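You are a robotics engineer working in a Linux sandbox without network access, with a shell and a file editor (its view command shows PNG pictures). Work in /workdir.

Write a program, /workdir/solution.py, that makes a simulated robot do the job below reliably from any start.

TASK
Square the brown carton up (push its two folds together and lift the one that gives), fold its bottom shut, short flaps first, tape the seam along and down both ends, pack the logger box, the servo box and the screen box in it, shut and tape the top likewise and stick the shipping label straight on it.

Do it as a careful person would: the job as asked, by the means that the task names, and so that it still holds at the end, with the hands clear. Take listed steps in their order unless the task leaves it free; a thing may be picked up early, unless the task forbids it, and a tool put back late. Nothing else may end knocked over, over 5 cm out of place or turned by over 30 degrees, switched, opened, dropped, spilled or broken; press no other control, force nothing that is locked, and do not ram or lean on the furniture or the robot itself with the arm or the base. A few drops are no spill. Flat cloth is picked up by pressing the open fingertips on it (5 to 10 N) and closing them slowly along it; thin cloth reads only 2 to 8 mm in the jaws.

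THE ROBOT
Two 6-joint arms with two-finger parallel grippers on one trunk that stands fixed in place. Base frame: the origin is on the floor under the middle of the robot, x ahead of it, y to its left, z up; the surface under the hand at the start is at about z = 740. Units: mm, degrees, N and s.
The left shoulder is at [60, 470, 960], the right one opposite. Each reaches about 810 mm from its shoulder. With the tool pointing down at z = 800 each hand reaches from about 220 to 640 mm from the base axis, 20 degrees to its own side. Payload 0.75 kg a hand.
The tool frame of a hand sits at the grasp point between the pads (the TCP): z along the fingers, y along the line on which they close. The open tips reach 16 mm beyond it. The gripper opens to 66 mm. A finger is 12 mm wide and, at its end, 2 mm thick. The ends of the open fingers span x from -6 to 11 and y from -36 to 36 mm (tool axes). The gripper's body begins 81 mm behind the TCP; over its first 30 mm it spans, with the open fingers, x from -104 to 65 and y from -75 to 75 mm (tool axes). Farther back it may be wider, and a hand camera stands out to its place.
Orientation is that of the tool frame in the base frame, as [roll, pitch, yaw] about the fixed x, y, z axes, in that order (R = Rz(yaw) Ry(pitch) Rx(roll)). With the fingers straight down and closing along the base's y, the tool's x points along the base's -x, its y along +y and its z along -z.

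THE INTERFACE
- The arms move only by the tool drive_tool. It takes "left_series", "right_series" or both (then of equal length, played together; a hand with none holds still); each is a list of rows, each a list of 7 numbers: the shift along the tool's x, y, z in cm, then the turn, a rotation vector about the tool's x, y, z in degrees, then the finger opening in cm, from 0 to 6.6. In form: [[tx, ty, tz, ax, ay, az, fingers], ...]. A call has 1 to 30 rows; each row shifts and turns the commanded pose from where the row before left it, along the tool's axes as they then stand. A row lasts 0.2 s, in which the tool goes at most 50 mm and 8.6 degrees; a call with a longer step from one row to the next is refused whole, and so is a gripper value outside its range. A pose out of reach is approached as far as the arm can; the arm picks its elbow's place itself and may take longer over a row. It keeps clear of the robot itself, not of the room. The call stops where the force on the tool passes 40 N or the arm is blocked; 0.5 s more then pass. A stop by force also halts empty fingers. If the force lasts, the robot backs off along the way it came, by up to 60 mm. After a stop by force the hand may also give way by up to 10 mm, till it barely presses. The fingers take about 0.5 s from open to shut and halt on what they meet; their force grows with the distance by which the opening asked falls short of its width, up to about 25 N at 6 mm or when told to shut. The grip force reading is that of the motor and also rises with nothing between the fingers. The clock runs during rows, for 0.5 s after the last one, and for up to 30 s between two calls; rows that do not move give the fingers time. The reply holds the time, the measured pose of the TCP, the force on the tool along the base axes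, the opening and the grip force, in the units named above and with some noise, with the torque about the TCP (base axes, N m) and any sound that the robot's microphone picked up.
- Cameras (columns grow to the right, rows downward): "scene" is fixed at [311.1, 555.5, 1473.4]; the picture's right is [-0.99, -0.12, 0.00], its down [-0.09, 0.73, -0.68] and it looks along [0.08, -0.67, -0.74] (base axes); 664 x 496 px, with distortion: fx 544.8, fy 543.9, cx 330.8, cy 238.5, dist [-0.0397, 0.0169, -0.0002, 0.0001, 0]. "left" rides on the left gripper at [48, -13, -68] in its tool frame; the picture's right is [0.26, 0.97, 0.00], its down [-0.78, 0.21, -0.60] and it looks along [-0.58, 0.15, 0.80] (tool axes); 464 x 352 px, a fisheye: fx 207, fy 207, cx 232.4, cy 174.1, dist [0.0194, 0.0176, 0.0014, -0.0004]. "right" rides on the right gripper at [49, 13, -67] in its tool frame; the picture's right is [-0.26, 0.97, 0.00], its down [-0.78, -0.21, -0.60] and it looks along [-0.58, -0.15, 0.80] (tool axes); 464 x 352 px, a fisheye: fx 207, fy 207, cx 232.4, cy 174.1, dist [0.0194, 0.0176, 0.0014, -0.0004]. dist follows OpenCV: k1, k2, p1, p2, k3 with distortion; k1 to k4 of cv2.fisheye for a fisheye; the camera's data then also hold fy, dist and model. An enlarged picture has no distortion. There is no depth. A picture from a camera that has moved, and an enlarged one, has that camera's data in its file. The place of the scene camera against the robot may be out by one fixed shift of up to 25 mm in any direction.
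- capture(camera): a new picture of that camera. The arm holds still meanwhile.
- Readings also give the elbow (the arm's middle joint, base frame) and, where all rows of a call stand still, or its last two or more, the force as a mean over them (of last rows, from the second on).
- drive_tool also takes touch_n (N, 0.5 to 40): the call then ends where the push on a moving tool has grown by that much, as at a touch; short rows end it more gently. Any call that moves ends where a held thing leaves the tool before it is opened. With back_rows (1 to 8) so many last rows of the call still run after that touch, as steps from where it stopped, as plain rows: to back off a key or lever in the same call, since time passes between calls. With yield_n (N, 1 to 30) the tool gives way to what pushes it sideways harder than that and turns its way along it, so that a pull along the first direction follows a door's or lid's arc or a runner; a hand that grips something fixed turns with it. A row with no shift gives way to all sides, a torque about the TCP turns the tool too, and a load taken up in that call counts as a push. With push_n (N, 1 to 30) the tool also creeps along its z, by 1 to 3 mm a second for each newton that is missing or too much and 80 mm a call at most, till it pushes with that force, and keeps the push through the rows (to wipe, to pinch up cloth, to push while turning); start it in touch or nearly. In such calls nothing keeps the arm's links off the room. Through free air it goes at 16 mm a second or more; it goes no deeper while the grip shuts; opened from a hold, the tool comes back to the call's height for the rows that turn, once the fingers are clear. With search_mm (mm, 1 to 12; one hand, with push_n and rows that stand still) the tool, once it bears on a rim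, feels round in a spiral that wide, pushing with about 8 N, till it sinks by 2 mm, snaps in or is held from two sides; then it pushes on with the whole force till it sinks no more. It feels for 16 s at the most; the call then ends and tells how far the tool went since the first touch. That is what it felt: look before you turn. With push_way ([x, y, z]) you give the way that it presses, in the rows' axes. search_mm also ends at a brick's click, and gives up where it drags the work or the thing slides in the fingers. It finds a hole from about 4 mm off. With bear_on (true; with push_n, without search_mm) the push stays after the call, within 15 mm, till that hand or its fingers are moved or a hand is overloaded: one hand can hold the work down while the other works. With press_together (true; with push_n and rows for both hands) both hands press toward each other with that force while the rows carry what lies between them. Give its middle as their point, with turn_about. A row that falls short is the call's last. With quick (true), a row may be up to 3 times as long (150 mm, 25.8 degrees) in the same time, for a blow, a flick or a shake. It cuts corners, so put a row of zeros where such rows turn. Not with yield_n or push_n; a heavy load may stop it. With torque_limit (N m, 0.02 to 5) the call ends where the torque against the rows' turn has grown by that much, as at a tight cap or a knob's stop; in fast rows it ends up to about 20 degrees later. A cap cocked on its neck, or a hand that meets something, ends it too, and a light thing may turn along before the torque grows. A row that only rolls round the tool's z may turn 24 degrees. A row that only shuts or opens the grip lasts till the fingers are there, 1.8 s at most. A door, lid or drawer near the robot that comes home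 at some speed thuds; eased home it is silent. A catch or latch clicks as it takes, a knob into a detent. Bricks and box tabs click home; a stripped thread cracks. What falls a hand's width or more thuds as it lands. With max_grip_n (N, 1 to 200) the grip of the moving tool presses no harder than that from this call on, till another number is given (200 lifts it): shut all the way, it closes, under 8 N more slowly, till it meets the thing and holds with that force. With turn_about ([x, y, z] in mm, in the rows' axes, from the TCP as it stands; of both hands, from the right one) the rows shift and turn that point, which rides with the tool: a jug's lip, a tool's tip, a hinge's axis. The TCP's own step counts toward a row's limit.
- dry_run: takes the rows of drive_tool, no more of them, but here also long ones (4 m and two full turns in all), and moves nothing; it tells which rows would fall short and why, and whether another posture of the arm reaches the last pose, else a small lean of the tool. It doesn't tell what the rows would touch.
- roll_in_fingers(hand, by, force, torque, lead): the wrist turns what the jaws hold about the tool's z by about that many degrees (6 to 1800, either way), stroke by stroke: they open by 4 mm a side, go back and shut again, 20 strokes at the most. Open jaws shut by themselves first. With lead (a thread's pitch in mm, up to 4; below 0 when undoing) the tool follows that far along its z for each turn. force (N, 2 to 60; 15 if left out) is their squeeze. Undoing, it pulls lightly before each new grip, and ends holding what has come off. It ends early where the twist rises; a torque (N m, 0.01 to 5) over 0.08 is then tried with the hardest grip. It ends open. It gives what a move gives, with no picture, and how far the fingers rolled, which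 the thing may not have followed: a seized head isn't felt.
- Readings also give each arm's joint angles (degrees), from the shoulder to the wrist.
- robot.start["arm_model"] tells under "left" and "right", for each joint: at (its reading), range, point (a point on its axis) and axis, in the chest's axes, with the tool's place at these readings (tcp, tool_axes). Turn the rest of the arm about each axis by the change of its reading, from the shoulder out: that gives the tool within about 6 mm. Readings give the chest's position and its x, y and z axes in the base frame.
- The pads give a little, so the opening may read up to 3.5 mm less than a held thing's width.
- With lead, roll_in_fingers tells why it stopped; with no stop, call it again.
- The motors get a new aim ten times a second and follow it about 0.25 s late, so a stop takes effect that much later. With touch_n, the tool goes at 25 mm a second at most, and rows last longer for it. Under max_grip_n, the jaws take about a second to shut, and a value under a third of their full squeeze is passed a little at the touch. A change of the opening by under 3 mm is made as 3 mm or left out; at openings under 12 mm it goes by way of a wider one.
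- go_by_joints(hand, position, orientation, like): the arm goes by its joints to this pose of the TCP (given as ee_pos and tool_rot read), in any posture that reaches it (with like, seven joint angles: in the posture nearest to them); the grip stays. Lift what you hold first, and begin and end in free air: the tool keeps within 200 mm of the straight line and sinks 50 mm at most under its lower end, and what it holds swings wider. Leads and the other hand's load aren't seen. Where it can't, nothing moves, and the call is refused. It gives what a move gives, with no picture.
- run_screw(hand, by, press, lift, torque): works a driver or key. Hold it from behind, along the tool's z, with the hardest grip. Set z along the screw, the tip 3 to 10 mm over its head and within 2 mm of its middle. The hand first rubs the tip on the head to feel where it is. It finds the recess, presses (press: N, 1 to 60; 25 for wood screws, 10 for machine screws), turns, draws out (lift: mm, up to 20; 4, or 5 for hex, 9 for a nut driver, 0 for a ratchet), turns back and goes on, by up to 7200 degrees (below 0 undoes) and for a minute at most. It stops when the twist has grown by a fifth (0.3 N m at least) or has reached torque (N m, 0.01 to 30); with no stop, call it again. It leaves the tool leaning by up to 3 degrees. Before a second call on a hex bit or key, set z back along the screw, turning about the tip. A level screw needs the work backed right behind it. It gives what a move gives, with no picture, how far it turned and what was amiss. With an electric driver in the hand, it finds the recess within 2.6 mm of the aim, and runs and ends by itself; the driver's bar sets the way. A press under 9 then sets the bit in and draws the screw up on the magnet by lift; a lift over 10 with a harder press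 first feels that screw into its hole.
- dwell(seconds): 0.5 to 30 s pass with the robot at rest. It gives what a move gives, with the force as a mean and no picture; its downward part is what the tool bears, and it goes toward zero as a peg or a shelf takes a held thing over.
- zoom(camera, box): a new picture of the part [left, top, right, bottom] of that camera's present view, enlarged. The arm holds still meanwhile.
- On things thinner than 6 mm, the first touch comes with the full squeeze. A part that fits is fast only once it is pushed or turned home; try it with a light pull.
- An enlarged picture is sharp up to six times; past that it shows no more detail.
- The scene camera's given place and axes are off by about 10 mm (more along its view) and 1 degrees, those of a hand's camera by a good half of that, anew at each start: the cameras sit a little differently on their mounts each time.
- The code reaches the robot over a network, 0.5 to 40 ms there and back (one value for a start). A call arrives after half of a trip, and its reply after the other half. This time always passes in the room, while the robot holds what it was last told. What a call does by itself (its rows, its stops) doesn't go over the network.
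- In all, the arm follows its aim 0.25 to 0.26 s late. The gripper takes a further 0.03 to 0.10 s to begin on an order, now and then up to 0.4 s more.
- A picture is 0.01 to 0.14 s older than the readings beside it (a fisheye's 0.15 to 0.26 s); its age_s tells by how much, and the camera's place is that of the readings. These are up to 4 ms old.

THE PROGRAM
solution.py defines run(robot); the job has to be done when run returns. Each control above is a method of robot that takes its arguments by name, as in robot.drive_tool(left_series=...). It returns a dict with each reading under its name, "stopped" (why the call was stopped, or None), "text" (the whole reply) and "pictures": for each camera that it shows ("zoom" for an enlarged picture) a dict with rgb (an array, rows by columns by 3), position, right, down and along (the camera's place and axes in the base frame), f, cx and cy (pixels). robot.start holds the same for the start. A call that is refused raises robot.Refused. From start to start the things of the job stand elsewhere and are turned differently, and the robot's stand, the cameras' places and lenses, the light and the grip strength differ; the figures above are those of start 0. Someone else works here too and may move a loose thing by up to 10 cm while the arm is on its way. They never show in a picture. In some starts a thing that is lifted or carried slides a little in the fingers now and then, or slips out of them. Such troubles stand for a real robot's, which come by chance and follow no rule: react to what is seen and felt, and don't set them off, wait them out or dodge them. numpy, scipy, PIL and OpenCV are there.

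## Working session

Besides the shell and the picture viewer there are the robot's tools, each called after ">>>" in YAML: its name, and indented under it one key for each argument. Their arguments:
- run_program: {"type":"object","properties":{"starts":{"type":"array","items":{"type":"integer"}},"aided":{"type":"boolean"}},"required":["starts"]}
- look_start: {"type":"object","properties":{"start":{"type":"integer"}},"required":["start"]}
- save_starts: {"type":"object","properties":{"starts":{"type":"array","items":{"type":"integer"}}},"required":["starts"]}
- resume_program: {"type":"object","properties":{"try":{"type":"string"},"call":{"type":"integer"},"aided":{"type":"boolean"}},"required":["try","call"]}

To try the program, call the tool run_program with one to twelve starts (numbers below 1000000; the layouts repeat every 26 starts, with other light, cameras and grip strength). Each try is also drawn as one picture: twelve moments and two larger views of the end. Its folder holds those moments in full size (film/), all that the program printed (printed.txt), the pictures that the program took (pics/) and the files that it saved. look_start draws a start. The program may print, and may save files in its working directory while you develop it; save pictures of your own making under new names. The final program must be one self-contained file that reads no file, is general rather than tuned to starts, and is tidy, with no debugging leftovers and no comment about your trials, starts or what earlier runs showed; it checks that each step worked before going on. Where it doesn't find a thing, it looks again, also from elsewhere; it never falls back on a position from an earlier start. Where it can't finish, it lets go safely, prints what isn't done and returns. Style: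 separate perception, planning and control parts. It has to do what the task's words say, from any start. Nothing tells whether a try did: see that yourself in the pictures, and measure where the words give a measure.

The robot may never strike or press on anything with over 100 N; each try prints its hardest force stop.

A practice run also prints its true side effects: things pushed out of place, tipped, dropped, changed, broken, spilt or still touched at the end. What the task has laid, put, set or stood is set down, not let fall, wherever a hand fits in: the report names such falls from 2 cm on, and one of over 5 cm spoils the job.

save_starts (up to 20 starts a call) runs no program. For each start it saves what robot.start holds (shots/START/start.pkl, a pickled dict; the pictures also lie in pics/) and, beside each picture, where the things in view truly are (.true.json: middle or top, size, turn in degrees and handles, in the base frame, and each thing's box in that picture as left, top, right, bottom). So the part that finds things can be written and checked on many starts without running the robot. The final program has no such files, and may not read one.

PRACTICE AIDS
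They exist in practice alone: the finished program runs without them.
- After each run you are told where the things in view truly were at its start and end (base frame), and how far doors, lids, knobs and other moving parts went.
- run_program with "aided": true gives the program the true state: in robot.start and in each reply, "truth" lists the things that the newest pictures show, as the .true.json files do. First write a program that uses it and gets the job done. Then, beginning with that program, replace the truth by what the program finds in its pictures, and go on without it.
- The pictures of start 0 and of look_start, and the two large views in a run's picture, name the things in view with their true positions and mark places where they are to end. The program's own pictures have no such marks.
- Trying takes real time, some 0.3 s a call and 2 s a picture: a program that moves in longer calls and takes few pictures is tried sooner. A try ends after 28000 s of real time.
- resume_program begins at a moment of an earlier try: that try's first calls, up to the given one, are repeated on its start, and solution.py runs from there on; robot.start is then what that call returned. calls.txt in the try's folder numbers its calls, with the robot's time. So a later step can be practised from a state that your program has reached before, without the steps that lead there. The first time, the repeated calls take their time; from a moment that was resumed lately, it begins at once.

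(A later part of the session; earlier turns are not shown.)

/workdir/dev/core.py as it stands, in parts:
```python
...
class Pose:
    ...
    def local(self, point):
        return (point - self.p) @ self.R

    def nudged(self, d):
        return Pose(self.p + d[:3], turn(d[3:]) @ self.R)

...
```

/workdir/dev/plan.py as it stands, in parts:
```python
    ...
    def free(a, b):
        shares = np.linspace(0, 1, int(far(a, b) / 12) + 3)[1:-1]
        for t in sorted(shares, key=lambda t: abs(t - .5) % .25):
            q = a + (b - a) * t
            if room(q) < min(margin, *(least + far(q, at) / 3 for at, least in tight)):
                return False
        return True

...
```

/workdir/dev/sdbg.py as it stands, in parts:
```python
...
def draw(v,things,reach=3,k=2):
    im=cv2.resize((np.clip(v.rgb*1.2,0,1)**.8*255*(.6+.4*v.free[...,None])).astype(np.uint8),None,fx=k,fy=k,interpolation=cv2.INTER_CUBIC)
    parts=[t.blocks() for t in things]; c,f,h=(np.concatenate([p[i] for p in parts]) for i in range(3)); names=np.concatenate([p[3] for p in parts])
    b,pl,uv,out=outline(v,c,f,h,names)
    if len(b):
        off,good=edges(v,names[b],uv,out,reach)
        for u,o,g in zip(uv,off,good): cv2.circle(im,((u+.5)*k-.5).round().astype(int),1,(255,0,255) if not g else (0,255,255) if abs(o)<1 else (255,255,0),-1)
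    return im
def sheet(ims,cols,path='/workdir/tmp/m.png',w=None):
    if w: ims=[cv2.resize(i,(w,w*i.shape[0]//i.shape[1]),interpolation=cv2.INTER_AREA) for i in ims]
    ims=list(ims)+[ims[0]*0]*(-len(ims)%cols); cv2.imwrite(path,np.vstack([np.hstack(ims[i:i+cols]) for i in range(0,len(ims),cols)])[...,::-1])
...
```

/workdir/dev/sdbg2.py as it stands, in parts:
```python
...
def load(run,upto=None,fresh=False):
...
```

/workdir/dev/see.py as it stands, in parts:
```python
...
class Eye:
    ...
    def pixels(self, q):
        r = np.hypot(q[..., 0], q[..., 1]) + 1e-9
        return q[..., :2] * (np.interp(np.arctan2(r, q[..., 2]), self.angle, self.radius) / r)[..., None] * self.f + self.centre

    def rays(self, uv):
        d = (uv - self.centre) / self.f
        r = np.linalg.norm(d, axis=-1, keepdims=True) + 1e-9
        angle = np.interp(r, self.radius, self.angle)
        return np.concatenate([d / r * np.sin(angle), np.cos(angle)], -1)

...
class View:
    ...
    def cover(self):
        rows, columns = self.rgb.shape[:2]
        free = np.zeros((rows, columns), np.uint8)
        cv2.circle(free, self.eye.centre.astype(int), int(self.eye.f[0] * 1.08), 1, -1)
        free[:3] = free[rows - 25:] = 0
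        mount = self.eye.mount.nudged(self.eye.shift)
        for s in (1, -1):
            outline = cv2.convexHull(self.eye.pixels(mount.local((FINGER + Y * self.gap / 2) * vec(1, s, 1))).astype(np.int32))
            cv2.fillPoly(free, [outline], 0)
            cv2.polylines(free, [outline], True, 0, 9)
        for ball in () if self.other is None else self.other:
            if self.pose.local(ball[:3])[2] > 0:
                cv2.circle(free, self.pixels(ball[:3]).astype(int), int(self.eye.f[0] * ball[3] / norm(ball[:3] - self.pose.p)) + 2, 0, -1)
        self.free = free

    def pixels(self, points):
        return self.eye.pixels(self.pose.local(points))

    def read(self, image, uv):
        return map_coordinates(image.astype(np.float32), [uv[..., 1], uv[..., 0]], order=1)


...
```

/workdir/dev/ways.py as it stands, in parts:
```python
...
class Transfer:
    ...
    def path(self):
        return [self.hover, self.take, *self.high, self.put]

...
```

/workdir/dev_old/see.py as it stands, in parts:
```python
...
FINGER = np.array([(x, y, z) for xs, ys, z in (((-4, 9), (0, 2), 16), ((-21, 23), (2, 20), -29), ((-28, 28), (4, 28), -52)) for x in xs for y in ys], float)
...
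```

```bash
cd /workdir; cat dev/job.py; cat dev/ex.py
```

```text
from ex import *
from plan import *
import time
HALF_LENGTH, HALF_WIDTH, FLAP = 111.75, 76.75, 75.0
NO_PUSH = (np.zeros(3), 16 * Z)
DESK = lambda z: Pose((325, 0, z))
BENCH = lambda z: Pose((333, -160, z), turn(-52 * Z)) if z > 870 else Pose((326, -110, z), turn(-48 * Z))


def finger(point, R, y=0, back=0):
    """Tool pose with these axes that puts the point of a finger, y from the middle and back from its end, at point."""
    return Pose(point - R @ vec(0, y, 16 - back), R)


def flap_point(side, angle, r=FLAP, a=0, off=0):
    """Point on the outer face of the near (-1) or far (1) long flap, r from its crease and a along the seam."""
    return vec(side * (HALF_WIDTH - r * sind(angle) + (1.75 + off) * cosd(angle)), a, r * cosd(angle) + (1.75 + off) * sind(angle))


def across(slope):
    """Axes of the left hand when it points over the near long wall, sloping down."""
    return axes(X * cosd(slope) - Z * sind(slope), x=Y)


def iron(point, back, slope=23):
    """The open left hand with the outer face of its lower finger lying level on point."""
    return finger(point, across(slope), -35 - .4 * back, back)


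def pinch(side, a, b, z, lean, roll, gap):
    """A hand at its end of the opening: the inner finger on the short flap, the outer one beyond the near flap."""
    out, up = SIGN[side] * Y, Z * cosd(roll) + X * sind(roll)
    R = axes(-up * cosd(lean) - out * sind(lean), x=-out)
    return finger(vec(-b, SIGN[side] * a, z) - (gap / 2 + 2) * cross(Y, up), R)


PINCH = [(135, 56, 56, 32, 38, 66), (116, 56, 55, 30, 38, 66), (106, 57, 54, 28, 38, 66), (95, 58, 49, 26, 38, 66),
         (85, 60, 44, 24, 38, 66), (77, 61, 35, 22, 38, 66), (70, 62, 27, 20, 38, 66), (66, 62, 18, 20, 38, 66),
         (63, 62, 8, 20, 38, 66), (60, 63, -3, 20, 38, 66), (58, 67, -4, 20, 40, 60), (57, 71, -4, 20, 41, 50),
         (56, 73, -4, 20, 42, 40), (55, 73, -4, 20, 43, 29), (54, 73, -4, 20, 44, 19), (52, 73, -4, 20, 46, 9)]


class Job(Ex):
    end = 'bottom'

    def st(c, tag='', hs=SIDES):
        e = c.mem.get('end', 'bottom')
        print(f'[{c.n}]', tag, f"sh {c.now(f'left {e} flap'):.0f}/{c.now(f'right {e} flap'):.0f}", c.nw(e), *[f'{h[0]}:F{f0(c[h].force)} e{f0(c[h].error[:3])} x{f0(c[h].fix[:3])}' for h in hs])

    def opening(c):
        return c.top(-1 if c.mem.get('end', 'bottom') == 'bottom' else 1)

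    def blocks(c):
        out = list(ROOM)
        for n, t in c.truth.items():
            if n in ('label feeder', 'red tape gun') or n.endswith(' box'):
                if not (n == 'red tape gun' and c.mem.get('held')): out.append((Pose(t['centre'], turn(Z * t.get('yaw', 0))), vec(*t['size']) / 2))
        T = c.mem.get('T')
        if T is not None: out.append((T - Z * 60, vec(85, 118, 135)))
        out.append((Pose((0, c.mem.setdefault('wall', c.T('red tape gun')['centre'][1] - 160) - 300, 1000)), vec(1500, 300, 1000)))
        return out

    def travel(c, side, end):
        other = SIDES[side == 'left']; t = time.time()
        q = c[side].q + c[side].offset
        R = route(side, q, end, c.blocks(), balls(other, c[other].q + c[other].offset), c.mem.get('held', ()) if side == 'right' else ())
        n = 0
        for via in R:
            for q in hops(side, q, via):
                n += 1
                if not c.jump(side, fk(side, q), q): raise Failed('blocked')
        print('   travel', side, len(R), n, 'hops', end)

    def enter(c, side, path, grip=None):
        """Go to the first pose of path by the joints, in the posture that suits the whole path."""
        if grip is not None and grip != c[side].grip:
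            c.move({side: None}, grip={side: grip}, relax=False)
        room, q = posture(side, path)
        print('   room', round(room), end='')
        if room < 0: raise Failed(f'the {side} hand cannot reach {path[-1].p.round()}')
        c.travel(side, q)

    def ease(c, *sides):
        for s in sides:
            c[s].fix, c[s].push = np.zeros(6), NO_PUSH

    def fold_short_flaps(c, T):
        for s in SIDES:
            c.enter(s, [T @ pinch(s, 160, 56, 110, 32, 38, 66)] + [T @ pinch(s, *p) for p in PINCH], 66)
        c.move({s: [T @ pinch(s, 160, 56, 70, 32, 38, 66), T @ pinch(s, *PINCH[0])] for s in SIDES})
        c.trim(*SIDES)
        c.cap('scene')
        for k, p in enumerate(PINCH[1:]):
            if not c.follow({s: [T @ pinch(s, *p)] for s in SIDES}, speed=60, grip={s: p[5] for s in SIDES}):
                raise Failed('the short flaps jam')
            if k % 2 == 0: c.st(p[:3])

    def leave_pinch(c, side, T):
        arm = c[side]
        c.ease(side)
        g, out = arm.pose, SIGN[side] * T.R[:, 1]
        g = g + g.R[:, 1] * np.sign(g.R[2, 1]) * 22 + T.R @ vec(3, 0, 3)
        c.move({side: g}, grip={side: 56}, speed=50, wait=1); c.st('open', [side])
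        g = g + T.R @ vec(15, 0, 6)
        c.move({side: g}, speed=60); c.trim(side, tol=2, tries=1); c.st('clear', [side])
        c.move({side: [g + out * 50 + Z * 3, g + out * 120 + Z * 15, g + out * 140 + Z * 100]}, speed=100); c.st('out', [side])

    def fold_near_flap(c, T):
        press = lambda angle, lift=0: T @ iron(flap_point(-1, angle, a=25) + Z * lift, 20)
        c.leave_pinch('left', T)
        c.enter('left', [press(39, 80) + T.R[:, 1] * 130, press(39, 30), press(39), press(90)], 66)
        c.move(dict(left=[press(39, 30), press(39, 10)]))
        c.trim('left')
        c.move(dict(left=press(41)), push=dict(left=(-7 * Z, vec(0, -43, 0))), speed=30, relax=False); c.st('held')
        c.leave_pinch('right', T)
        for angle in range(50, 91, 10):
            c.follow(dict(left=[press(angle)]), speed=60); c.st(angle, ['left'])
        c.call('dwell', seconds=15)
        c.ease('left')
        c.move(dict(left=[press(70), press(55), press(45, 10), press(45, 60)]), speed=50)
        c.move(dict(left=press(45, 100) + T.R[:, 1] * 130))

    def carry(c, T, end, lift=10):
        """Move the open carton by its far flap."""
        def way(grasp):
            return [T @ grasp + Z * 70, T @ grasp] + [T.toward(end, k / 4) @ grasp + Z * lift for k in range(5)] + [end @ grasp]
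        grasps = [finger(vec(HALF_WIDTH, 0, 42), axes(Y * sind(lean) - Z * cosd(lean), y=s * X)) for s in (1, -1) for lean in (0, 15, 30)]
        grasp = max(grasps, key=lambda g: min(25, posture('right', way(g))[0]) - g.R[2, 2])
        path, R = way(grasp), c['right']
        c.enter('right', path, 36)
        c.move(dict(right=path[1] + Z * 45)); c.trim('right')
        c.move(dict(right=path[1]), speed=80); c.trim('right')
        c.move(dict(right=None), grip=dict(right=1), wait=5); print('   pinched', R.gap, R.squeeze)
        R.load = (.09, grasp.local(vec(0, 0, -45)))
        c.move(dict(right=path[2:-1]), speed=80); c.trim('right', free=[Z])
        R.load = (0, Z)
        c.move(dict(right=path[-1]), speed=40)
        c.move(dict(right=None), grip=dict(right=30), wait=3)
        c.move(dict(right=path[-1] + Z * 80), speed=100)

    def shut_long_flaps(c, T):
        pin = lambda angle, off=0: T @ finger(flap_point(-1, angle, 55, -40, off), across(40 + .0 * angle), -2)
        upright = axes(-Z, x=-Y)
        hook = lambda angle, off=0: T @ finger(flap_point(1, angle, 59, 70, off), upright, 18 * upright[0, 1])
        hold = lambda x, lift=0: T @ iron(vec(x, -40, 2 + lift), 0, 24.7)
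        c.enter('left', [pin(45, 20) + Z * 100, pin(45), pin(90), hold(38)], 0)
        c.enter('right', [hook(0, 10) + Z * 100, hook(0), hook(45), hook(90)], 36)
        c.move(dict(left=pin(45, 14), right=hook(0, 10) + Z * 30))
        c.trim(*SIDES); c.cap('scene')
        for angle in range(45, 91, 15):
            c.follow(dict(left=[pin(angle)]), speed=40)
        c.move(dict(left=None), push=dict(left=(-8 * Z, 16 * Z)), wait=1, relax=False); c.st('pinned')
        c.move(dict(right=hook(0, 10)), speed=60)
        for angle in range(0, 91, 10):
            c.follow(dict(right=[hook(angle)]), speed=50)
        c.move(dict(right=None), push=dict(right=(-8 * Z, 16 * Z)), wait=1, relax=False); c.st('both')
        c.ease('left')
        c.move(dict(left=pin(90, 30)), speed=60)
        c.move(dict(left=[hold(-30, 25), hold(38, 20)]), grip=dict(left=66), speed=100)
        c.trim('left')
        c.move(dict(left=hold(38)), push=dict(left=(-10 * Z, vec(0, -43, 0))), speed=30, relax=False); c.st('hold'); c.pic()
        c.ease('right')
        c.move(dict(right=[c['right'].goal + Z * 40, c['right'].goal + Z * 130 + T.R @ vec(90, 0, 0)]), speed=80); c.st('left only')

    def take_gun(c):
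        R = c['right']; t = c.T('red tape gun'); G = c.mem['G'] = Pose(t['centre'], turn(Z * t['yaw']))
        grasp = G @ Pose((-42, -17, -4), axes(-Z, y=Y))
        c.move(dict(right=None), grip=dict(right=44), relax=False)
        c.travel('right', ik('right', grasp + Z * 110, vec(0, 0, 0, 0, 90, 0)))
        c.move(dict(right=grasp + Z * 45)); c.trim('right')
        c.move(dict(right=grasp), speed=50); c.trim('right')
        c.move(dict(right=None), grip=dict(right=0), wait=4)
        R.load = (.33, I.at(25, -5, 0)); c.mem['grasp'] = grasp
        c.move(dict(right=grasp + Z * 150), speed=50); c.cap('scene'); c.gun()

    def roll(c, T, steps, speed=70):
        """Roll through (along, height, pitch, facing, force) in one go."""
        poses = [c.gp(a, z, pitch) for a, z, pitch, _, _ in steps]
        pushes = [-T.R @ vec(0, cosd(facing), sind(facing)) * force for *_, facing, force in steps]
        if not c.move(dict(right=poses), push=dict(right=(pushes, c.mem.get('I', I).at(ROLLER))), speed=speed, relax=False): raise Failed('gun stopped')
        c['right'].fix[:3] -= .6 * T.R[:, 0] * c.roller()[0]
        print(f'[{c.n}]', f0(steps[-1]), f1(c.roller()), f0(c['right'].force), f0(c['right'].error[3:]))

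    def tape(c, T):
        L, R = c['left'], c['right']
        hold = lambda x, a, lift=0: T @ iron(vec(x, a, 2 + lift), 0, 24.7)
        look = lambda: (c.cap('scene'), print('      ', c.inhand()[1], c.nw(c.mem.get('end', 'bottom'))))
        P = [R.goal + Z * 110, c.gp(60, 140, 20, 110), c.gp(140, 70, 40, 50), c.gp(145, 20, 72), c.gp(138, -49, 78)]
        c.move(dict(right=P), speed=120); c.trim('right'); look()
        c.roll(T, [(131, -49, 78, 0, 0), (125, -49, 79, 0, 10), (125, -48, 79, 0, 10), (125, -6, 79, 0, 11), (123, 6, 79, 30, 11), (116, 12, 79, 60, 11),
                   (105, 13.3, 79, 90, 11), (45, 13.3, 78, 90, 11)], 50); look()
        c.ease('left'); L.goal = L.pose
        c.move(dict(left=L.goal + Z * 25), speed=50); c.move(dict(left=hold(-70, -40, 30)), speed=100)
        c.move(dict(left=hold(-70, 70, 30)))
        c.roll(T, [(-75, 13.3, 78, 90, 11)])
        c.move(dict(left=hold(25, 70, 20)), speed=120); c.trim('left')
        c.move(dict(left=hold(25, 70)), push=dict(left=(-12 * Z, vec(0, -43, 0))), speed=30, relax=False); look()
        c.tape_end(T)

    def tape_end(c, T):
        L, R = c['left'], c['right']
        look = lambda: (c.cap('scene'), print('      ', c.inhand()[1], c.nw(c.mem.get('end', 'bottom'))))
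        c.roll(T, [(-95, 10, 68, 90, 10)])
        level, a = c.roller()[2], -100
        while c.roller()[2] > level - 3.5 and c.roller()[1] > -130:
            a -= 4; c.roll(T, [(a, 10, 68, 90, 10)])
        look()
        _, a, z = c.roller()
        slip = np.degrees((np.interp(level - z, [1, 3, 5, 7, 12], [-111, -114, -117, -120, -125]) - a) / 196); print('   slip', slip)
        c.mem['I'] = I @ Pose().turned(Z * slip, I.local(np.zeros(3)))
        c.roll(T, [(-126, 4, 58, 110, 5), (-129, -4, 47, 110, 4), (-128, -14, 43, 130, 4), (-125, -16, 43, 180, 9), (-121, -52, 43, 180, 11)], 50); look()
        for pitch in (48, 52, 56, 60):
            c.roll(T, [(-121, -52, pitch, 180, 8)])
            if 'snap' in c.reply['text']: break
        look()
        c.ease('right'); c.mem['I'] = I
        c.move(dict(right=[c.gp(-155, -46, 50), c.gp(-155, 50, 52)]), speed=100)
        c.ease('left'); L.goal = L.pose
        c.move(dict(left=L.goal + Z * 70), speed=100); c.park('left')

    def return_gun(c):
        R, G, grasp = c['right'], c.mem['G'], c.mem['grasp']
        hang = lambda pivot: grasp + G.R @ vec(190 * (1 - cosd(pivot)), 0, 190 * sind(pivot))
        P = [hang(37.5) + Z * 120, hang(37.5) + Z * 20]; print(posture('right', P, R.q))
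        c.move(dict(right=P), speed=130); c.trim('right'); c.cap('scene'); c.gun()
        c.move(dict(right=[hang(p) for p in (37.5, 28, 19, 9, 0)]), speed=50); R.load = (0, Z); c.move(dict(right=None)); c.st('down', ['right'])
        c.move(dict(right=None), grip=dict(right=44), wait=3)
        c.move(dict(right=grasp + Z * 150), speed=100); c.cap('scene'); c.gun()

    def quarter_turn(c, start, end, wall, point, grip, roll=45):
        """Clamp the carton between the fingertips of both hands on the walls at +-wall, and set it down turned."""
        up = start.R[2] * cosd(roll) + end.R[2] * sind(roll)
        def hands(carton, gap):
            out = {s: unit(wall) * SIGN[s] * np.sign(end.R[1] @ wall) for s in SIDES}
            return {s: carton @ finger(point + out[s] * (norm(wall) + 1 + gap), axes(-out[s] * cosd(8) - up * sind(8), x=-up)) for s in SIDES}
        way = [start, start + Z * 30] + [start.toward(end, k / 8) + Z * (30 + 25 * sind(180 * k / 8)) for k in range(1, 9)] + [end]
        for s in SIDES:
            c.enter(s, [hands(start, 25)[s] + Z * 90] + [hands(p, 0)[s] for p in way], grip)
        c.move(hands(start, 14)); c.trim(*SIDES); c.move(hands(start, 0), speed=30)
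        press = {s: ([hands(p, 0)[s].R[:, 2] * vec(1, 1, 0) * 10 for p in way], 16 * Z) for s in SIDES}
        c.move(hands(start, 0), push={s: (press[s][0][0], 16 * Z) for s in SIDES}, wait=2); c.show('clamped')
        c.move({s: [hands(p, 0)[s] for p in way[:-1]] for s in SIDES}, push={s: (press[s][0][:-1], 16 * Z) for s in SIDES}, speed=100); c.show('up'); c.box()
        c.move(hands(end, 0), speed=40); c.show('down')
        c.ease(*SIDES)
        c.move(hands(end, 0)); c.move(hands(end, 25), speed=80)
        c.move({s: c[s].goal + Z * 90 for s in SIDES}); c.box()

    def turn_over(c, T):
        start = T - Z * 45.5
        upended = Pose((345, 0, TABLE + 113.5), turn(-85 * Z) @ turn(-90 * X))
        c.quarter_turn(start, upended, 78.5 * X, vec(0, -20, 22), 46, 15)
        B = c.box(); R = np.c_[B.R[:, 2], B.R[:, 0], B.R[:, 1]]; R = R * np.sign(np.diag(upended.R.T @ R)); start = Pose(B.p, R)
        c.quarter_turn(start, Pose((345, 0, TABLE + 47.3), turn(-85 * Z) @ turn(180 * X)), 78.5 * X, vec(0, 0, -25), 40)
        c.mem['end'] = 'top'

    def park(c, *sides):
        for s in sides:
            c.travel(s, ik(s, Pose((300, SIGN[s] * 400, 1000), axes(-Z, y=Y)), vec(0, 0, 0, 0, 90, 0)))

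    def find_box(c, name):
        c.cap('scene'); t = c.T(name); size = vec(*t['size'])
        return Pose(t['centre'], turn(Z * (t['yaw'] + 90 * (size[1] > size[0])))), vec(max(size[:2]), min(size[:2]), size[2])

    def shift_box(c, side, box, size, end, tilt, over, depth=12, ahead=0):
        arm = c[side]
        grasps = [finger(vec(ahead + depth * sind(tilt) / 2, 0, size[2] / 2 - depth), axes(X * sind(tilt) - Z * cosd(tilt), y=Y))]
        grasp = grasps[0]
        if box.R[:, 0] @ (box.p - shoulder(side)) < 0: box = box @ Pose(R=turn(180 * Z))
        a, b = box @ grasp, end @ grasp
        high = lambda p: p + Z * (over + size[2] - depth + 16 - p.p[2])
        r = (a.p - shoulder(side)) * vec(1, 1, 0); ha = high(a) - unit(r) * max(0, norm(r) - 500)
        c.enter(side, [a + Z * 50, a, ha, high(b), b], 66)
        c.move({side: a + Z * 30}); c.trim(side)
        c.move({side: a}, speed=50); c.trim(side); f = c.call('dwell', seconds=.5) and arm.force
        c.move({side: None}, grip={side: 0}, wait=4); print('   held', arm.gap, arm.squeeze)
        arm.load = (.1, 20 * Z)
        c.move({side: [a + Z * 60, ha, high(b)]}, speed=120); c.show('over', [side]); c.trim(side)
        for z in (60, 15, 0):
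            c.move({side: b + Z * z}, speed=60); c.trim(side, free=[Z], tries=1); c.show(z, [side])
        arm.load = (0, Z); c.cap('scene'); c.box()
        c.move({side: None}, grip={side: size[1] + 9}, wait=3)
        c.move({side: b + Z * 30}, speed=60); c.move({side: high(b)}, speed=120)

    def peek(c, T, views=((0, -170, 170, 0, -70, -20), (0, 20, 230, 0, 0, 0))):
        for v in views:
            eye, at = T.at(v[:3]), T.at(v[3:]); best = []
            for h in ('left',):
                cz = unit(vec(-.58, .15 * SIGN[h], .8)); M = Pose((48, -13 * SIGN[h], -68), axes(cz, x=vec(.26 * SIGN[h], .97, 0)))
                for r in range(0, 360, 20):
                    P = Pose(eye, axes(at - eye, x=X + .3 * Y) @ turn(Z * r)) @ M.inv(); best.append((*posture(h, [P]), h))
            m, q, h = max(best, key=lambda b: b[0])
            if m < 0: print('no view', v); continue
            c.travel(h, q); cam = c.cap(h); c.zoomat(cam, h, at, 130)

    def lab(c, tag, T=None, zoom=True):
        R = c['right']; sc = c.cap('scene'); t = c.T('shipping label'); p = vec(*t['centre'])
        print(f'[{c.n}]', tag, f1(T.local(p)) if T else p, t['yaw'], t['tilt'], t['foot_top_z'], [k for k in t if k not in ('name', 'centre', 'size', 'yaw', 'tilt', 'foot_top_z')], 'in hand', f0(R.pose.local(p)), R.gap, f0(R.force), f0(c['left'].force))
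        if zoom: c.zoomat(sc, 'scene', p, 75)

    def take_label(c):
        c.cap('scene'); t = c.T('shipping label'); F = Pose(t['centre'], turn(Z * (t['yaw'] + 90)))
        g = F @ finger(vec(-40, 0, 0), axes(X * cosd(10) - Z * sind(10), x=Y)); back = -F.R[:, 0]
        c.enter('right', [g + back * 45 + Z * 20, g, g + Z * 100], 24)
        c.move(dict(right=g + back * 30)); c.trim('right'); c.move(dict(right=g), speed=40); c.trim('right')
        c.move(dict(right=None), grip=dict(right=0), wait=5)
        c.move(dict(right=[g + Z * 12, g + Z * 60 + back * 20, g + Z * 110 + back * 40]), speed=60)

    def stick_label(c, T, x=31):
        lay = lambda a, z, pitch: T @ finger(vec(x, a, z + 1.75), axes(Y * cosd(pitch) - Z * sind(pitch), x=-X))
        press = lambda a, z=0: T @ finger(vec(x, a, z + 2.5), turn(-25 * Z) @ across(40), -2)
        P = [lay(-32, 90, 10), lay(-32, 50, 10), lay(-34, 38, 12), lay(-38, 22, 20), lay(-41, 10, 25)]
        print(posture('right', P, c['right'].q), posture('right', P))
        c.mem['held'] = [(0, 0, 60, 45)]
        c.enter('right', P); c.mem['held'] = ()
        c.move(dict(right=P[1]), speed=60); c.trim('right'); c.lab('over', T)
        for p in P[2:]:
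            c.move(dict(right=p), speed=30); c.trim('right', tries=1); c.lab('low', T)
        c.enter('left', [press(50, 80), press(38), press(-38)], 0)
        def dab(a):
            c.move(dict(left=press(a, 12)), speed=80); c.trim('left', tries=1)
            c.move(dict(left=press(a)), push=dict(left=(-9 * Z, 16 * Z)), speed=30, wait=3, relax=False)
        def lift(a):
            c.ease('left'); c.move(dict(left=press(a, 15)), speed=60)
        dab(38); c.lab('dab', T); lift(38); dab(5); c.lab('dab', T)
        c.move(dict(right=lay(-41, 12, 25)), grip=dict(right=10), wait=3); c.lab('open', T)
        c.move(dict(right=lay(-75, 12, 25)), speed=30); c.lab('out', T)
        c.move(dict(right=lay(-110, 70, 25)), speed=80); c.park('right')
        lift(5); c.lab('free', T); dab(-38); lift(-38); c.move(dict(left=press(0, 110))); c.park('left'); c.lab('end', T)
from dbg import *
I=Pose((-42,18,23),np.c_[(-cosd(37.5),0,sind(37.5)),Y,(-sind(37.5),0,-cosd(37.5))])
ROLLER=vec(142,-51,0)
class Ex(Dev):
    def top(c,end=-1):
        B=c.box(); w=B.R[:,2]*np.sign(B.R[0,2]+.3*B.R[1,2]*-1); c.mem['T']=Pose(B.at(0,end*45.5,0),axes(Z,x=w)); c.done(); return c.mem['T']
    def nw(c,e='bottom'):
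        o='top' if e=='bottom' else 'bottom'
        return f"long {c.now(f'front {e} flap')}/{c.now(f'back {e} flap')} sw {c.now(f'back {o} flap')} {c.now('left wall')} {f0(c.T('brown carton back wall')['centre'])} y{c.T('brown carton').get('yaw')}"
    def hold(c,x,a,z,e=24.5,gap=66):
        Rm=axes(X*cosd(e)-Z*sind(e),x=Y); return c.mem['T']@Pose(vec(x,a,z+2)-Rm@vec(0,-(gap/2+2),16),Rm)
    def gp(c,a,z,ph,x=0):
        gx=Y*cosd(ph)-Z*sind(ph); gy=Y*sind(ph)+Z*cosd(ph); G=Pose((0,0,0),np.c_[gx,gy,cross(gx,gy)])
        return c.mem['T']@(G+(vec(x,a,z)-G.at(ROLLER)))@c.mem.get('I',I).inv()
    def roller(c): return c.mem['T'].local((c['right'].pose@c.mem.get('I',I)).at(ROLLER))
    def pic(c,p=(0,20,0),half=90):
        sc=c.cap('scene'); c.zoomat(sc,'scene',c.mem['T'].at(*p),half)
    def fetch(c):
        R=c['right']; t=c.T('red tape gun'); G=Pose(t['centre'],turn(Z*t['yaw'])); H=Pose((-42,-17,-4),axes(-Z,y=Y)); c.mem['G']=G
        c.jump('right',G@H+Z*150,vec(0,0,0,0,90,0)); c.move(dict(right=G@H+Z*50),grip=dict(right=44)); c.trim('right')
        c.move(dict(right=G@H),speed=50); c.trim('right'); c.move(dict(right=None),grip=dict(right=0),wait=4)
        R.load=(.33,I.at(25,-5,0)); c.move(dict(right=R.goal+Z*150),speed=50); c.cap('scene'); c.gun()
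    def clamp(c,T,gap,tau=12,z=-25): return {h:T@tip(vec(0,SIGN[h]*(113.5+gap+6*sind(tau)),z),axes(-SIGN[h]*Y*cosd(tau)-Z*sind(tau),x=-Z)) for h in SIDES}
    def steer(c,T,end,tau=14):
        clamp=lambda T,g:c.clamp(T,g,tau); P=[T+Z*20]+[(T.toward(end,k/6))+Z*20 for k in range(1,7)]
        for h in SIDES:
            m,q=posture(h,[clamp(p,0)[h] for p in [T]+P]); print(h,m,q); c.jump(h,clamp(T,25)[h]+Z*120,q)
        c.move(clamp(T,12),grip=dict(left=66,right=66)); c.trim(*SIDES); c.move(clamp(T,0),speed=30)
        for p in [T]+P:
            for h in SIDES: c[h].push=(-SIGN[h]*p.R[:,1]*10,16*Z)
            c.move(clamp(p,0),speed=100,relax=False)
        c.move(clamp(end,0),speed=50); c.show('down')
        for h in SIDES: c[h].push=(0*Z,16*Z)
        c.move(clamp(end,0),speed=50); c.move(clamp(end,14),speed=80); c.move({h:c[h].goal+Z*140 for h in SIDES})
    def iron(c,way,psi,e,s,a,lift=0):
        Rm=axes(X*cosd(e)-Z*sind(e),x=Y)
        p=Y*a+way*X*(76.75-75*sind(psi)+1.75*cosd(psi))+Z*(75*cosd(psi)+1.75*sind(psi)+lift)
        return c.mem['T']@Pose(p-Rm@vec(0,-(35+.4*s),16-s),Rm)
    def shut(c,a,e='bottom',rest=45):
        L=c['left']
        P=[c.iron(1,30,37,14,a,25),c.iron(1,30,37,14,a,5)]; c.move(dict(left=P)); c.trim('left')
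        far=c.iron(1,58,37,14,a); T=c.mem['T']
        x0=T.local(far.at(0,-35,16))[0]
        def tp(x,z,e): return c.hold(x,a,z,e)
        steps=[(c.iron(1,40,37,14,a),4),(c.iron(1,49,37,14,a),4),(far,5),(tp(x0+6,28,35),7),(tp(x0+10,19,32),8),(tp(x0+11,9,28),9),(tp(x0+11,0,24.7),10)]
        for p,f in steps:
            L.push=(-Z*f,vec(0,-43,0)); c.follow(dict(left=[p]),speed=50,most=8); print(f0(T.local(L.pose.at(0,-35,16))),c.nw(e),f0(L.force),f1(L.error),f0(L.fix[:3]))
    def inhand(c):
        t=c.truth['red tape gun']; P=c['right'].pose; p=P.local(vec(*t['centre'])); d=P.local(vec(*t['handles'][0]))-p
        pv=atand(-d[2],d[0]); ip=atand(-d[1],np.hypot(d[0],d[2]))-10.5
        J=Pose(p,turn(Y*(pv-37.5))@I.R@turn(Z*ip)); G=c.mem['T'].inv()@P@J
        return J,f"pv{pv:.0f} ip{ip:.1f} roller{f0(G.at(ROLLER))} ph{atand(-G.R[2,0],G.R[1,0]):.0f} ax{np.round(np.degrees(G.R[1:,2])).tolist()}"
    def go(c,p,**k):
        while not c.move(p,**k) and 'left the tool' in c.reply['stopped']: p={h:(q[-1] if isinstance(q,list) else q) for h,q in p.items()}
    def carry(c,T,end,h='right'):
        opts=[]
        for side in (1,-1):
            for sx in (1,-1):
                g=tip(vec(side*76.75,0,40),axes(-Z,x=sx*Y)); P=[(T.toward(end,k/4))@g for k in range(5)]
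                opts.append((*posture(h,[P[0]+Z*80]+P),g,side,sx))
        m,q,g,*o=max(opts,key=lambda o:o[0]); print('carry',m,q,o)
        c.jump(h,T@g+Z*110,q); c.move({h:T@g+Z*50},grip={h:36}); c.trim(h); c.move({h:T@g},speed=80); c.trim(h)
        c.move({h:None},grip={h:1},wait=5); c.show('pinched',[h]); print(c[h].gap,c[h].squeeze)
        c[h].load=(.09,g.local(vec(0,0,-45)))
        c.move({h:[T@g+Z*15]+[(T.toward(end,k/4))@g+Z*15 for k in range(1,5)]},speed=80); c.trim(h); c.box()
        c[h].load=(0,Z); c.move({h:end@g},speed=40); c.move({h:None},grip={h:30},wait=3); c.move({h:end@g+Z*100},speed=100)
def hand(T,h,way,a,b,z,g,be,off=0):
    b,be,off=b*way,be*way,off*way
    n=SIGN[h]*Y; up=Z*cosd(be)+X*sind(be)
    return T@tip(vec(b,SIGN[h]*a,z)+off*cross(Y,up),axes(-up*cosd(g)-n*sind(g),x=-n))
PATH=[(135,56,56,32,-38,66),(116,56,55,30,-38,66),(106,57,54,28,-38,66),(95,58,49,26,-38,66),(85,60,44,24,-38,66),(77,61,35,22,-38,66),(70,62,27,20,-38,66),(66,62,18,20,-38,66),(63,62,8,20,-38,66),(60,63,-3,20,-38,66),
      (58,67,-4,20,-40,60),(57,71,-4,20,-41,50),(56,73,-4,20,-42,40),(55,73,-4,20,-43,29),(54,73,-4,20,-44,19),(52,73,-4,20,-46,9)]
```

```bash
cd /workdir; cat runs/094_start0/log.txt; ls runs/094_start0 | head -30; cat dev/sdbg.py dev/sdbg2.py tmp/v.py tmp/plan1.py
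```

```text
[0 0s] ===== finding the things
[48 55s] left [-0.3 -0.7 0.3 1.7 -0.4 -4.4 0.0 -0.0 0.0 0.6 0.3] [3.7 -2.9 -14.7 -0.1 -0.8 0.0] right [-0.3 -0.3 -0.4 -0.0 1.4 4.2 -0.1 -0.1 0.9 -0.4 0.6] [-0.3 1.2 -14.0 -0.2 -0.5 -0.2]
[48 55s]   see carton [323.1 -45.1 -94.8 2.6] share 0.82 c[318.2 -119.1 746.3] fw[324 -44 744] u-94.5/-0.00 vz-0.00 th2.0 bot - -0 0 - top 0 -0 0 -
[48 55s]   see label [535.0 -323.8 2.9] share 0.59 err [-4.0 -2.8 -0.1] z815 t0
[48 55s]   see tape gun [454.4 -503.8 3.5] share 0.48 err [-3.6 -2.8 0.5] z769 t0
[48 55s]   see logger box [541.1 143.6 64.0] share 0.55 err [-0.9 0.6 1.0] z760 t0
[48 55s]   see servo box [602.6 -198.5 50.6] share 0.47 err [-2.4 -2.5 -0.4] z757 t0
[48 55s]   see screen box [520.0 -32.0 73.4] share 0.47 err [0.0 -1.0 -1.6] z755 t0
[48 55s] SAVED 1 call 48
[48 55s] ===== making room
[48 55s] left []
[48 55s] grips [-122.7 0.0 12.9] [0.7 0.0 -0.7] [271.5 0.0 20.0] [0.9 0.0 -0.3]
[48 55s] enter left 45 [39.9 27.6 115.3 82.6 37.1 -35.0]
[50 64s] enter right 34 [18.5 1.4 141.9 34.8 33.4 -95.4]
[54 67s]   see carton [322.7 -45.4 -94.5 2.7] share 0.70 c[318.2 -119.0 746.2] fw[324 -44 744] u-94.4/-0.00 vz0.00 th2.0 bot - -0 0 0 top 0 -0 0 0
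[59 74s] beside | L [333 83 753] e[-0 0 -0 0 0 0] F[-3 2 -1] g0 | R [300 -322 760] e[-1 0 0 -0 0 0] F[1 1 -0] g0
[61 77s] clamped | L [328 73 753] e[-4 -4 -0 0 0 -0] F[1 5 1] g0 | R [299 -314 759] e[-3 2 -1 -0 0 0] F[-0 -4 -4] g0
[62 80s] carried | L [325 204 761] e[-5 -4 1 -0 0 -1] F[0 4 -4] g0 | R [327 -185 768] e[-3 2 0 0 0 1] F[0 -4 0] g0
[69 89s]   see carton [334.2 81.3 -91.0 2.5] share 0.72 c[333.9 9.2 746.4] fw[334 84 744] u-90.1/0.00 vz0.00 th2.0 bot -0 -0 0 0 top 0 - 0 0
[69 89s] stage screen box right [430.0 -380.0 755.0] room 40.70 tilt 30.00 z 877.86
[70 91s] enter right 41 [36.8 46.3 69.1 26.1 42.7 -52.5]
[73 94s]   see screen box [524.3 -28.9 74.2] share 0.66 err [4.3 2.1 -0.8] z755 t0
[76 98s] at box | R [524 -33 767] e[1 -0 -1 0 0 0] F[-11 -8 -0] g66
[77 100s] gap 47.40
[79 106s]   in hand screen box [5.3 1.9 12.2] tilt 1 gap 47.40 
[82 111s] put | R [428 -382 768] e[2 -1 0 0 -0 -0] F[-1 0 -1] g47
[85 115s]   see screen box [427.0 -379.9 13.0] share 1.00 err [-2.0 0.1 0.0] z755 t0
[85 115s] left []
[85 115s] SAVED 2 call 85
[85 115s] ===== squaring the carton
[86 117s] enter left 45 [21.5 18.0 132.0 80.1 44.0 -47.6]
[87 119s] enter right 43 [24.7 17.3 133.3 84.9 41.4 -48.1]
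[91 123s]   see carton [337.5 83.0 -89.4 2.4] share 0.82 c[333.9 9.2 746.3] fw[334 84 744] u-90.1/-0.00 vz0.00 th2.0 bot -0 -0 0 0 top 0 - 0 0
[94 128s] tip on table 0.40 1.43
[116 146s] pushed -52 | L [338 213 751] e[2 25 3 1 0 5] F[3 22 6] g0 | R [345 -180 759] e[5 -43 -1 -2 -1 -6] F[10 -28 1] g0
[116 146s]    true c[336.2 16.0 746.8] fw[335 91 745] u-89.3/-0.01 vz0.00 th2.0 bot -0 -0 0 0 top 0 - 0 0
[117 148s] lifted | L [338 213 752] e[2 25 3 1 0 5] F[3 22 6] g0 | R [341 -178 778] e[1 -41 -6 -3 -0 -6] F[7 -25 -10] g0
[117 148s]    true c[333.9 16.8 756.1] fw[334 91 745] u-90.0/-0.01 vz0.00 th9.2 bot 0 0 0 0 top 0 - 0 0
[118 149s] STOP stopped in row 3 (left hand): the force on the tool passed its limit at 43 N (the readings are from after the 
[119 154s] STOP stopped in row 23 (right hand): the force on the tool passed its limit at 40 N (the readings are from after th
[119 154s] upright | L [344 219 752] e[4 6 0 0 -0 1] F[-2 0 1] g0 | R [380 -100 889] e[0 0 0 0 0 0] F[4 3 2] g0
[119 154s]    true c[356.6 60.2 811.2] fw[353 98 746] u-82.7/0.01 vz0.02 th59.6 bot 0 0 0 0 top 1 - 0 0
[120 157s] FAILED squaring the carton: the right hand cannot reach [339.  85. 856.]
calls.txt
eyes.pkl
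film
film.png
key_1.pkl
key_2.pkl
log.txt
pics
printed.txt
solution.py
state_1.pkl
state_2.pkl
views.pkl
from see import *
import pickle
np.set_printoptions(precision=2,suppress=True,linewidth=200)
def draw(v,things,reach=3,k=2):
    im=cv2.resize((np.clip(v.rgb*1.2,0,1)**.8*255*(.6+.4*v.free[...,None])).astype(np.uint8),None,fx=k,fy=k,interpolation=cv2.INTER_CUBIC)
    parts=[t.blocks() for t in things]; c,f,h=(np.concatenate([p[i] for p in parts]) for i in range(3)); names=np.concatenate([p[3] for p in parts])
    b,pl,uv,out=outline(v,c,f,h,names)
    if len(b):
        off,good=edges(v,names[b],uv,out,reach)
        for u,o,g in zip(uv,off,good): cv2.circle(im,((u+.5)*k-.5).round().astype(int),1,(255,0,255) if not g else (0,255,255) if abs(o)<1 else (255,255,0),-1)
    return im
def sheet(ims,cols,path='/workdir/tmp/m.png',w=None):
    if w: ims=[cv2.resize(i,(w,w*i.shape[0]//i.shape[1]),interpolation=cv2.INTER_AREA) for i in ims]
    ims=list(ims)+[ims[0]*0]*(-len(ims)%cols); cv2.imwrite(path,np.vstack([np.hstack(ims[i:i+cols]) for i in range(0,len(ims),cols)])[...,::-1])
BOXES={'logger box':((120,55,40),'teal'),'servo box':((75,50,34),'blue'),'screen box':((80,50,30),'white')}
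def true_things(T):
    a=vec(*T['brown carton back wall']['pivot'])-vec(*T['brown carton left wall']['centre'])
    out=[Thing(lying_carton,[*T['brown carton']['centre'][:2],atand(a[1],a[0]),2],[50,50,20,.3])]
    for n,(size,k) in BOXES.items():
        t=T[n]; out.append(Thing(partial(box_shape,size,k),[*t['centre'][:2],t['yaw']+90*(t['size'][1]>t['size'][0])],[50,50,20]))
    return out
def load_set(st):
    D=pickle.load(open(f'/workdir/runs/007_start{st}/calib.pkl','rb')); views=[]; eyes={}
    for h in SIDES:
        d=[x for x in D['data'] if x['h']==h]; arm=Arm(h,d[0]['r']); e=eyes[h]=Eye(arm,d[0]['pic']); e.balance([x['pic']['rgb'] for x in d[:6]])
        for x in d: arm.read(x['r']); views.append(View(e,x['pic']['rgb']))
    return D['truth'],eyes,views
PAL=dict(mat=(0,90,0),dark=(40,40,40),card=(200,150,90),teal=(0,255,255),blue=(0,0,255),white=(255,255,255),roll=(255,120,0),red=(255,0,0))
def classes(v):
    im=np.full(v.rgb.shape,110,np.uint8)
    for k,c in PAL.items():
        if k in v.masks: im[v.masks[k]]=c
    return np.hstack([(np.clip(v.rgb*1.2,0,1)*255).astype(np.uint8),im])
from har import *
from sdbg import draw, sheet, classes
def load(run,upto=None,fresh=False):
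    d=glob.glob(f'/workdir/runs/{run}')[0]; eyes=pickle.load(open(d+'/eyes.pkl','rb')) if os.path.exists(d+'/eyes.pkl') else pickle.load(open(sorted(glob.glob(d+'/state_*.pkl'))[0],'rb'))['eyes']; out=[]
    if fresh:
        for e in eyes.values(): e.shift=np.zeros(6); e.arm.errors=np.zeros(11); e.gain=np.ones(3)
    with open(d+'/views.pkl','rb') as f:
        while True:
            try: r=pickle.load(f)
            except EOFError: break
            if upto and r['n']>upto: break
            e=eyes[r['side']]; e.arm.q,e.arm.gap=r['q'],r['gap']; v=View(e,cv2.imdecode(r['raw'],1),r['other']); v.n,v.truth,v.things=r['n'],r['truth'],{n:Thing(*t) for n,t in r['things'].items()}; out.append(v)
    return eyes,out
import sys; sys.path.insert(0,'/workdir/dev')
from sdbg2 import *
eyes,V=load(sys.argv[1]); ns=[int(a) for a in sys.argv[2:]]
sel=[min(V,key=lambda v:abs(v.n-n)) for n in ns]; print([v.n for v in sel])
sheet([draw(v,list(v.things.values())) for v in sel],min(3,len(sel)),w=600)
"""offline check of staging/slide plans on all layouts from truth"""
import sys,json,glob,time; sys.path.insert(0,'/workdir/dev')
from har import *
def scene(i):
    t={}
    for f in glob.glob(f'/workdir/shots/{i}/pics/*.true.json'):
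        for k in json.load(open(f))['things']: t[k['name']]=k
    S=Scene(); g=lambda n:vec(*t['brown carton '+n]['centre'][:2])
    u=unit(g('back wall')-g('left wall')); S['carton'].state=vec(*(g('back wall')-150*u),atand(u[1],u[0]),2.5); S.known.add('carton')
    for n in ('label','tape gun',*BOXES):
        k=t.get(TN.get(n,n))
        if k: S[n].state=vec(*k['centre'][:2],k['yaw']+(90 if n=='label' or (n in BOXES and k['size'][1]>k['size'][0]) else 0)); S.known.add(n)
    return S
if __name__=='__main__':
  for i in map(int,sys.argv[1:]) if sys.argv[1:] else range(26):
    S=scene(i); t0=time.time(); out=[]
    box=lambda n:S[n].shape(S[n].state)[0][0]
    foot=lambda n:np.c_[box(n).at(corners(BOXES[n][0]/2)),np.zeros(30)]
    bare=lambda spot,size: not(spot.p[0]>430 and 230<spot.p[1]<500)
    def stage(names,res):
        while names:
            carton=S.blocks(*(n for n in S.things if n!='carton'))
            n,w=next(((n,w) for n,w in((n,plan_staging(n,box(n),S.blocks(n,'carton'),carton,res,bare)) for n in names) if w),(None,None))
            if not w:
                n,w=next(((n,w) for n,w in((n,plan_drag(n,box(n),S.blocks(n))) for n in names) if w),(None,None))
                if not w or len(out)>8: out.append(f'STUCK{names}'); break
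                S[n].state=S[n].state+w[2]*.85; out.append(f"DRAG {n[:3]}:{w[0][0]}t{np.degrees(np.arccos(-w[1].R[2,2])):.0f}{f0(w[2][:2])}")
                if plan_packing(n,box(n),desk(833),S.blocks(n,'carton')): names.remove(n)
                continue
            out.append(f"{n[:3]}:{w.side[0]}t{np.degrees(np.arccos(-w.take.R[2,2])):.0f}r{w.room:.0f}h{w.high[-1].p[2]-w.put.p[2]:.0f}{f0(w.end.p[:2])}"); names.remove(n); S[n].state=vec(*w.end.p[:2],atand(w.end.R[1,0],w.end.R[0,0]))
    start=stand(S['carton'].state); res=WORK+[(p@Pose((35,0,0)),vec(270,125,100)) for p in slide_way(start)]
    stage([n for n in BOXES if clearance(foot(n),res)<3],res)
    g=plan_slide(start,S.blocks('carton')); way=slide_way(start)
    out.append(f"| v{g['right'].at(0,0,16)[1]:.0f} "+' '.join(f"r{posture(s,[p@g[s] for p in way])[0]:.0f}c{path_room(s,[p@g[s] for p in way],S.blocks('carton'),0):.0f}" for s in SIDES)+' |')
    S['carton'].state[:3]=(330,70,-90)
    stage([n for n in BOXES if clearance(foot(n),WORK)<0 or not plan_packing(n,box(n),desk(833),S.blocks(n,'carton'))],WORK)
    out.append('sq %.0f'%path_room('right',[FLAT@fold_tips('right',14,0)],S.blocks('carton'),0))
    out.append(''.join((w.side[0] if (w:=plan_packing(n,box(n),desk(833),S.blocks(n,'carton'))) else '-') for n in BOXES))
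    print(i,*out,f'{time.time()-t0:.0f}s',flush=True)
```

View /workdir/start0/pics/000_scene.png

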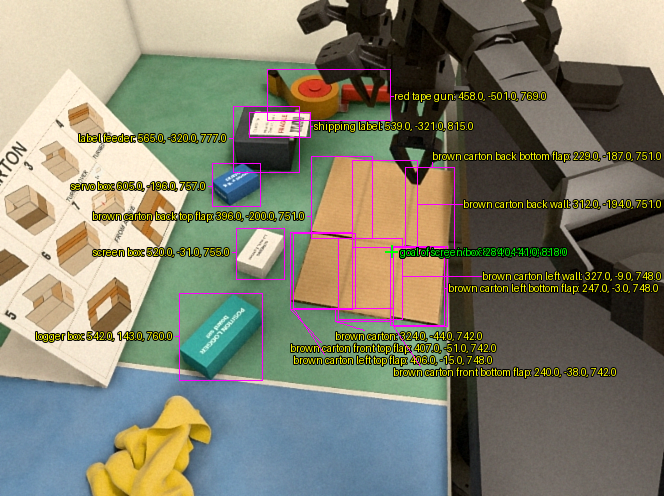

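```bash
cd /workdir; python - <<'E'
import re
p='dev/see.py'; s=open(p).read()
s=s.replace("""            outline = cv2.convexHull(self.eye.pixels(mount.local((FINGER + Y * self.gap / 2) * vec(1, s, 1))).astype(np.int32))
""","""            finger = (np.vstack([FINGER, FINGER[-4:] - 22 * Z]) + Y * self.gap / 2) * vec(1, s, 1)
            outline = cv2.convexHull(self.eye.pixels(mount.local(finger)).astype(np.int32))
""")
s=s.replace("""        mount = self.eye.mount.nudged(self.eye.shift)
        for s in (1, -1):""","""        mount = self.eye.mount.nudged(self.eye.shift)
        free[self.eye.rays(np.indices((columns, rows)).T) @ mount.R[2] < .17] = 0
        for s in (1, -1):""")
open(p,'w').write(s)
E
python - <<'E'
import sys; sys.path.insert(0,'/workdir/dev')
from sdbg2 import *
eyes,V=load('094_start8'); print([(v.n,round(v.gap)) for v in V])
sel=[V[3],V[12]]+[v for v in V if v.gap<60][:4]
sheet([draw(v,list(v.things.values())) for v in sel],3,w=600)
E
```

```text
[(4, 66), (8, 66), (11, 66), (14, 66), (17, 66), (20, 66), (22, 66), (24, 66), (26, 66), (29, 66), (31, 66), (34, 66), (37, 66), (39, 66), (41, 66), (43, 66), (45, 66), (47, 66), (50, 66), (64, 64), (67, 64), (80, 59), (86, 0), (87, 0), (100, 0), (102, 0), (106, 20), (115, 20), (118, 66), (129, 59), (134, 0), (135, 0)]
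```

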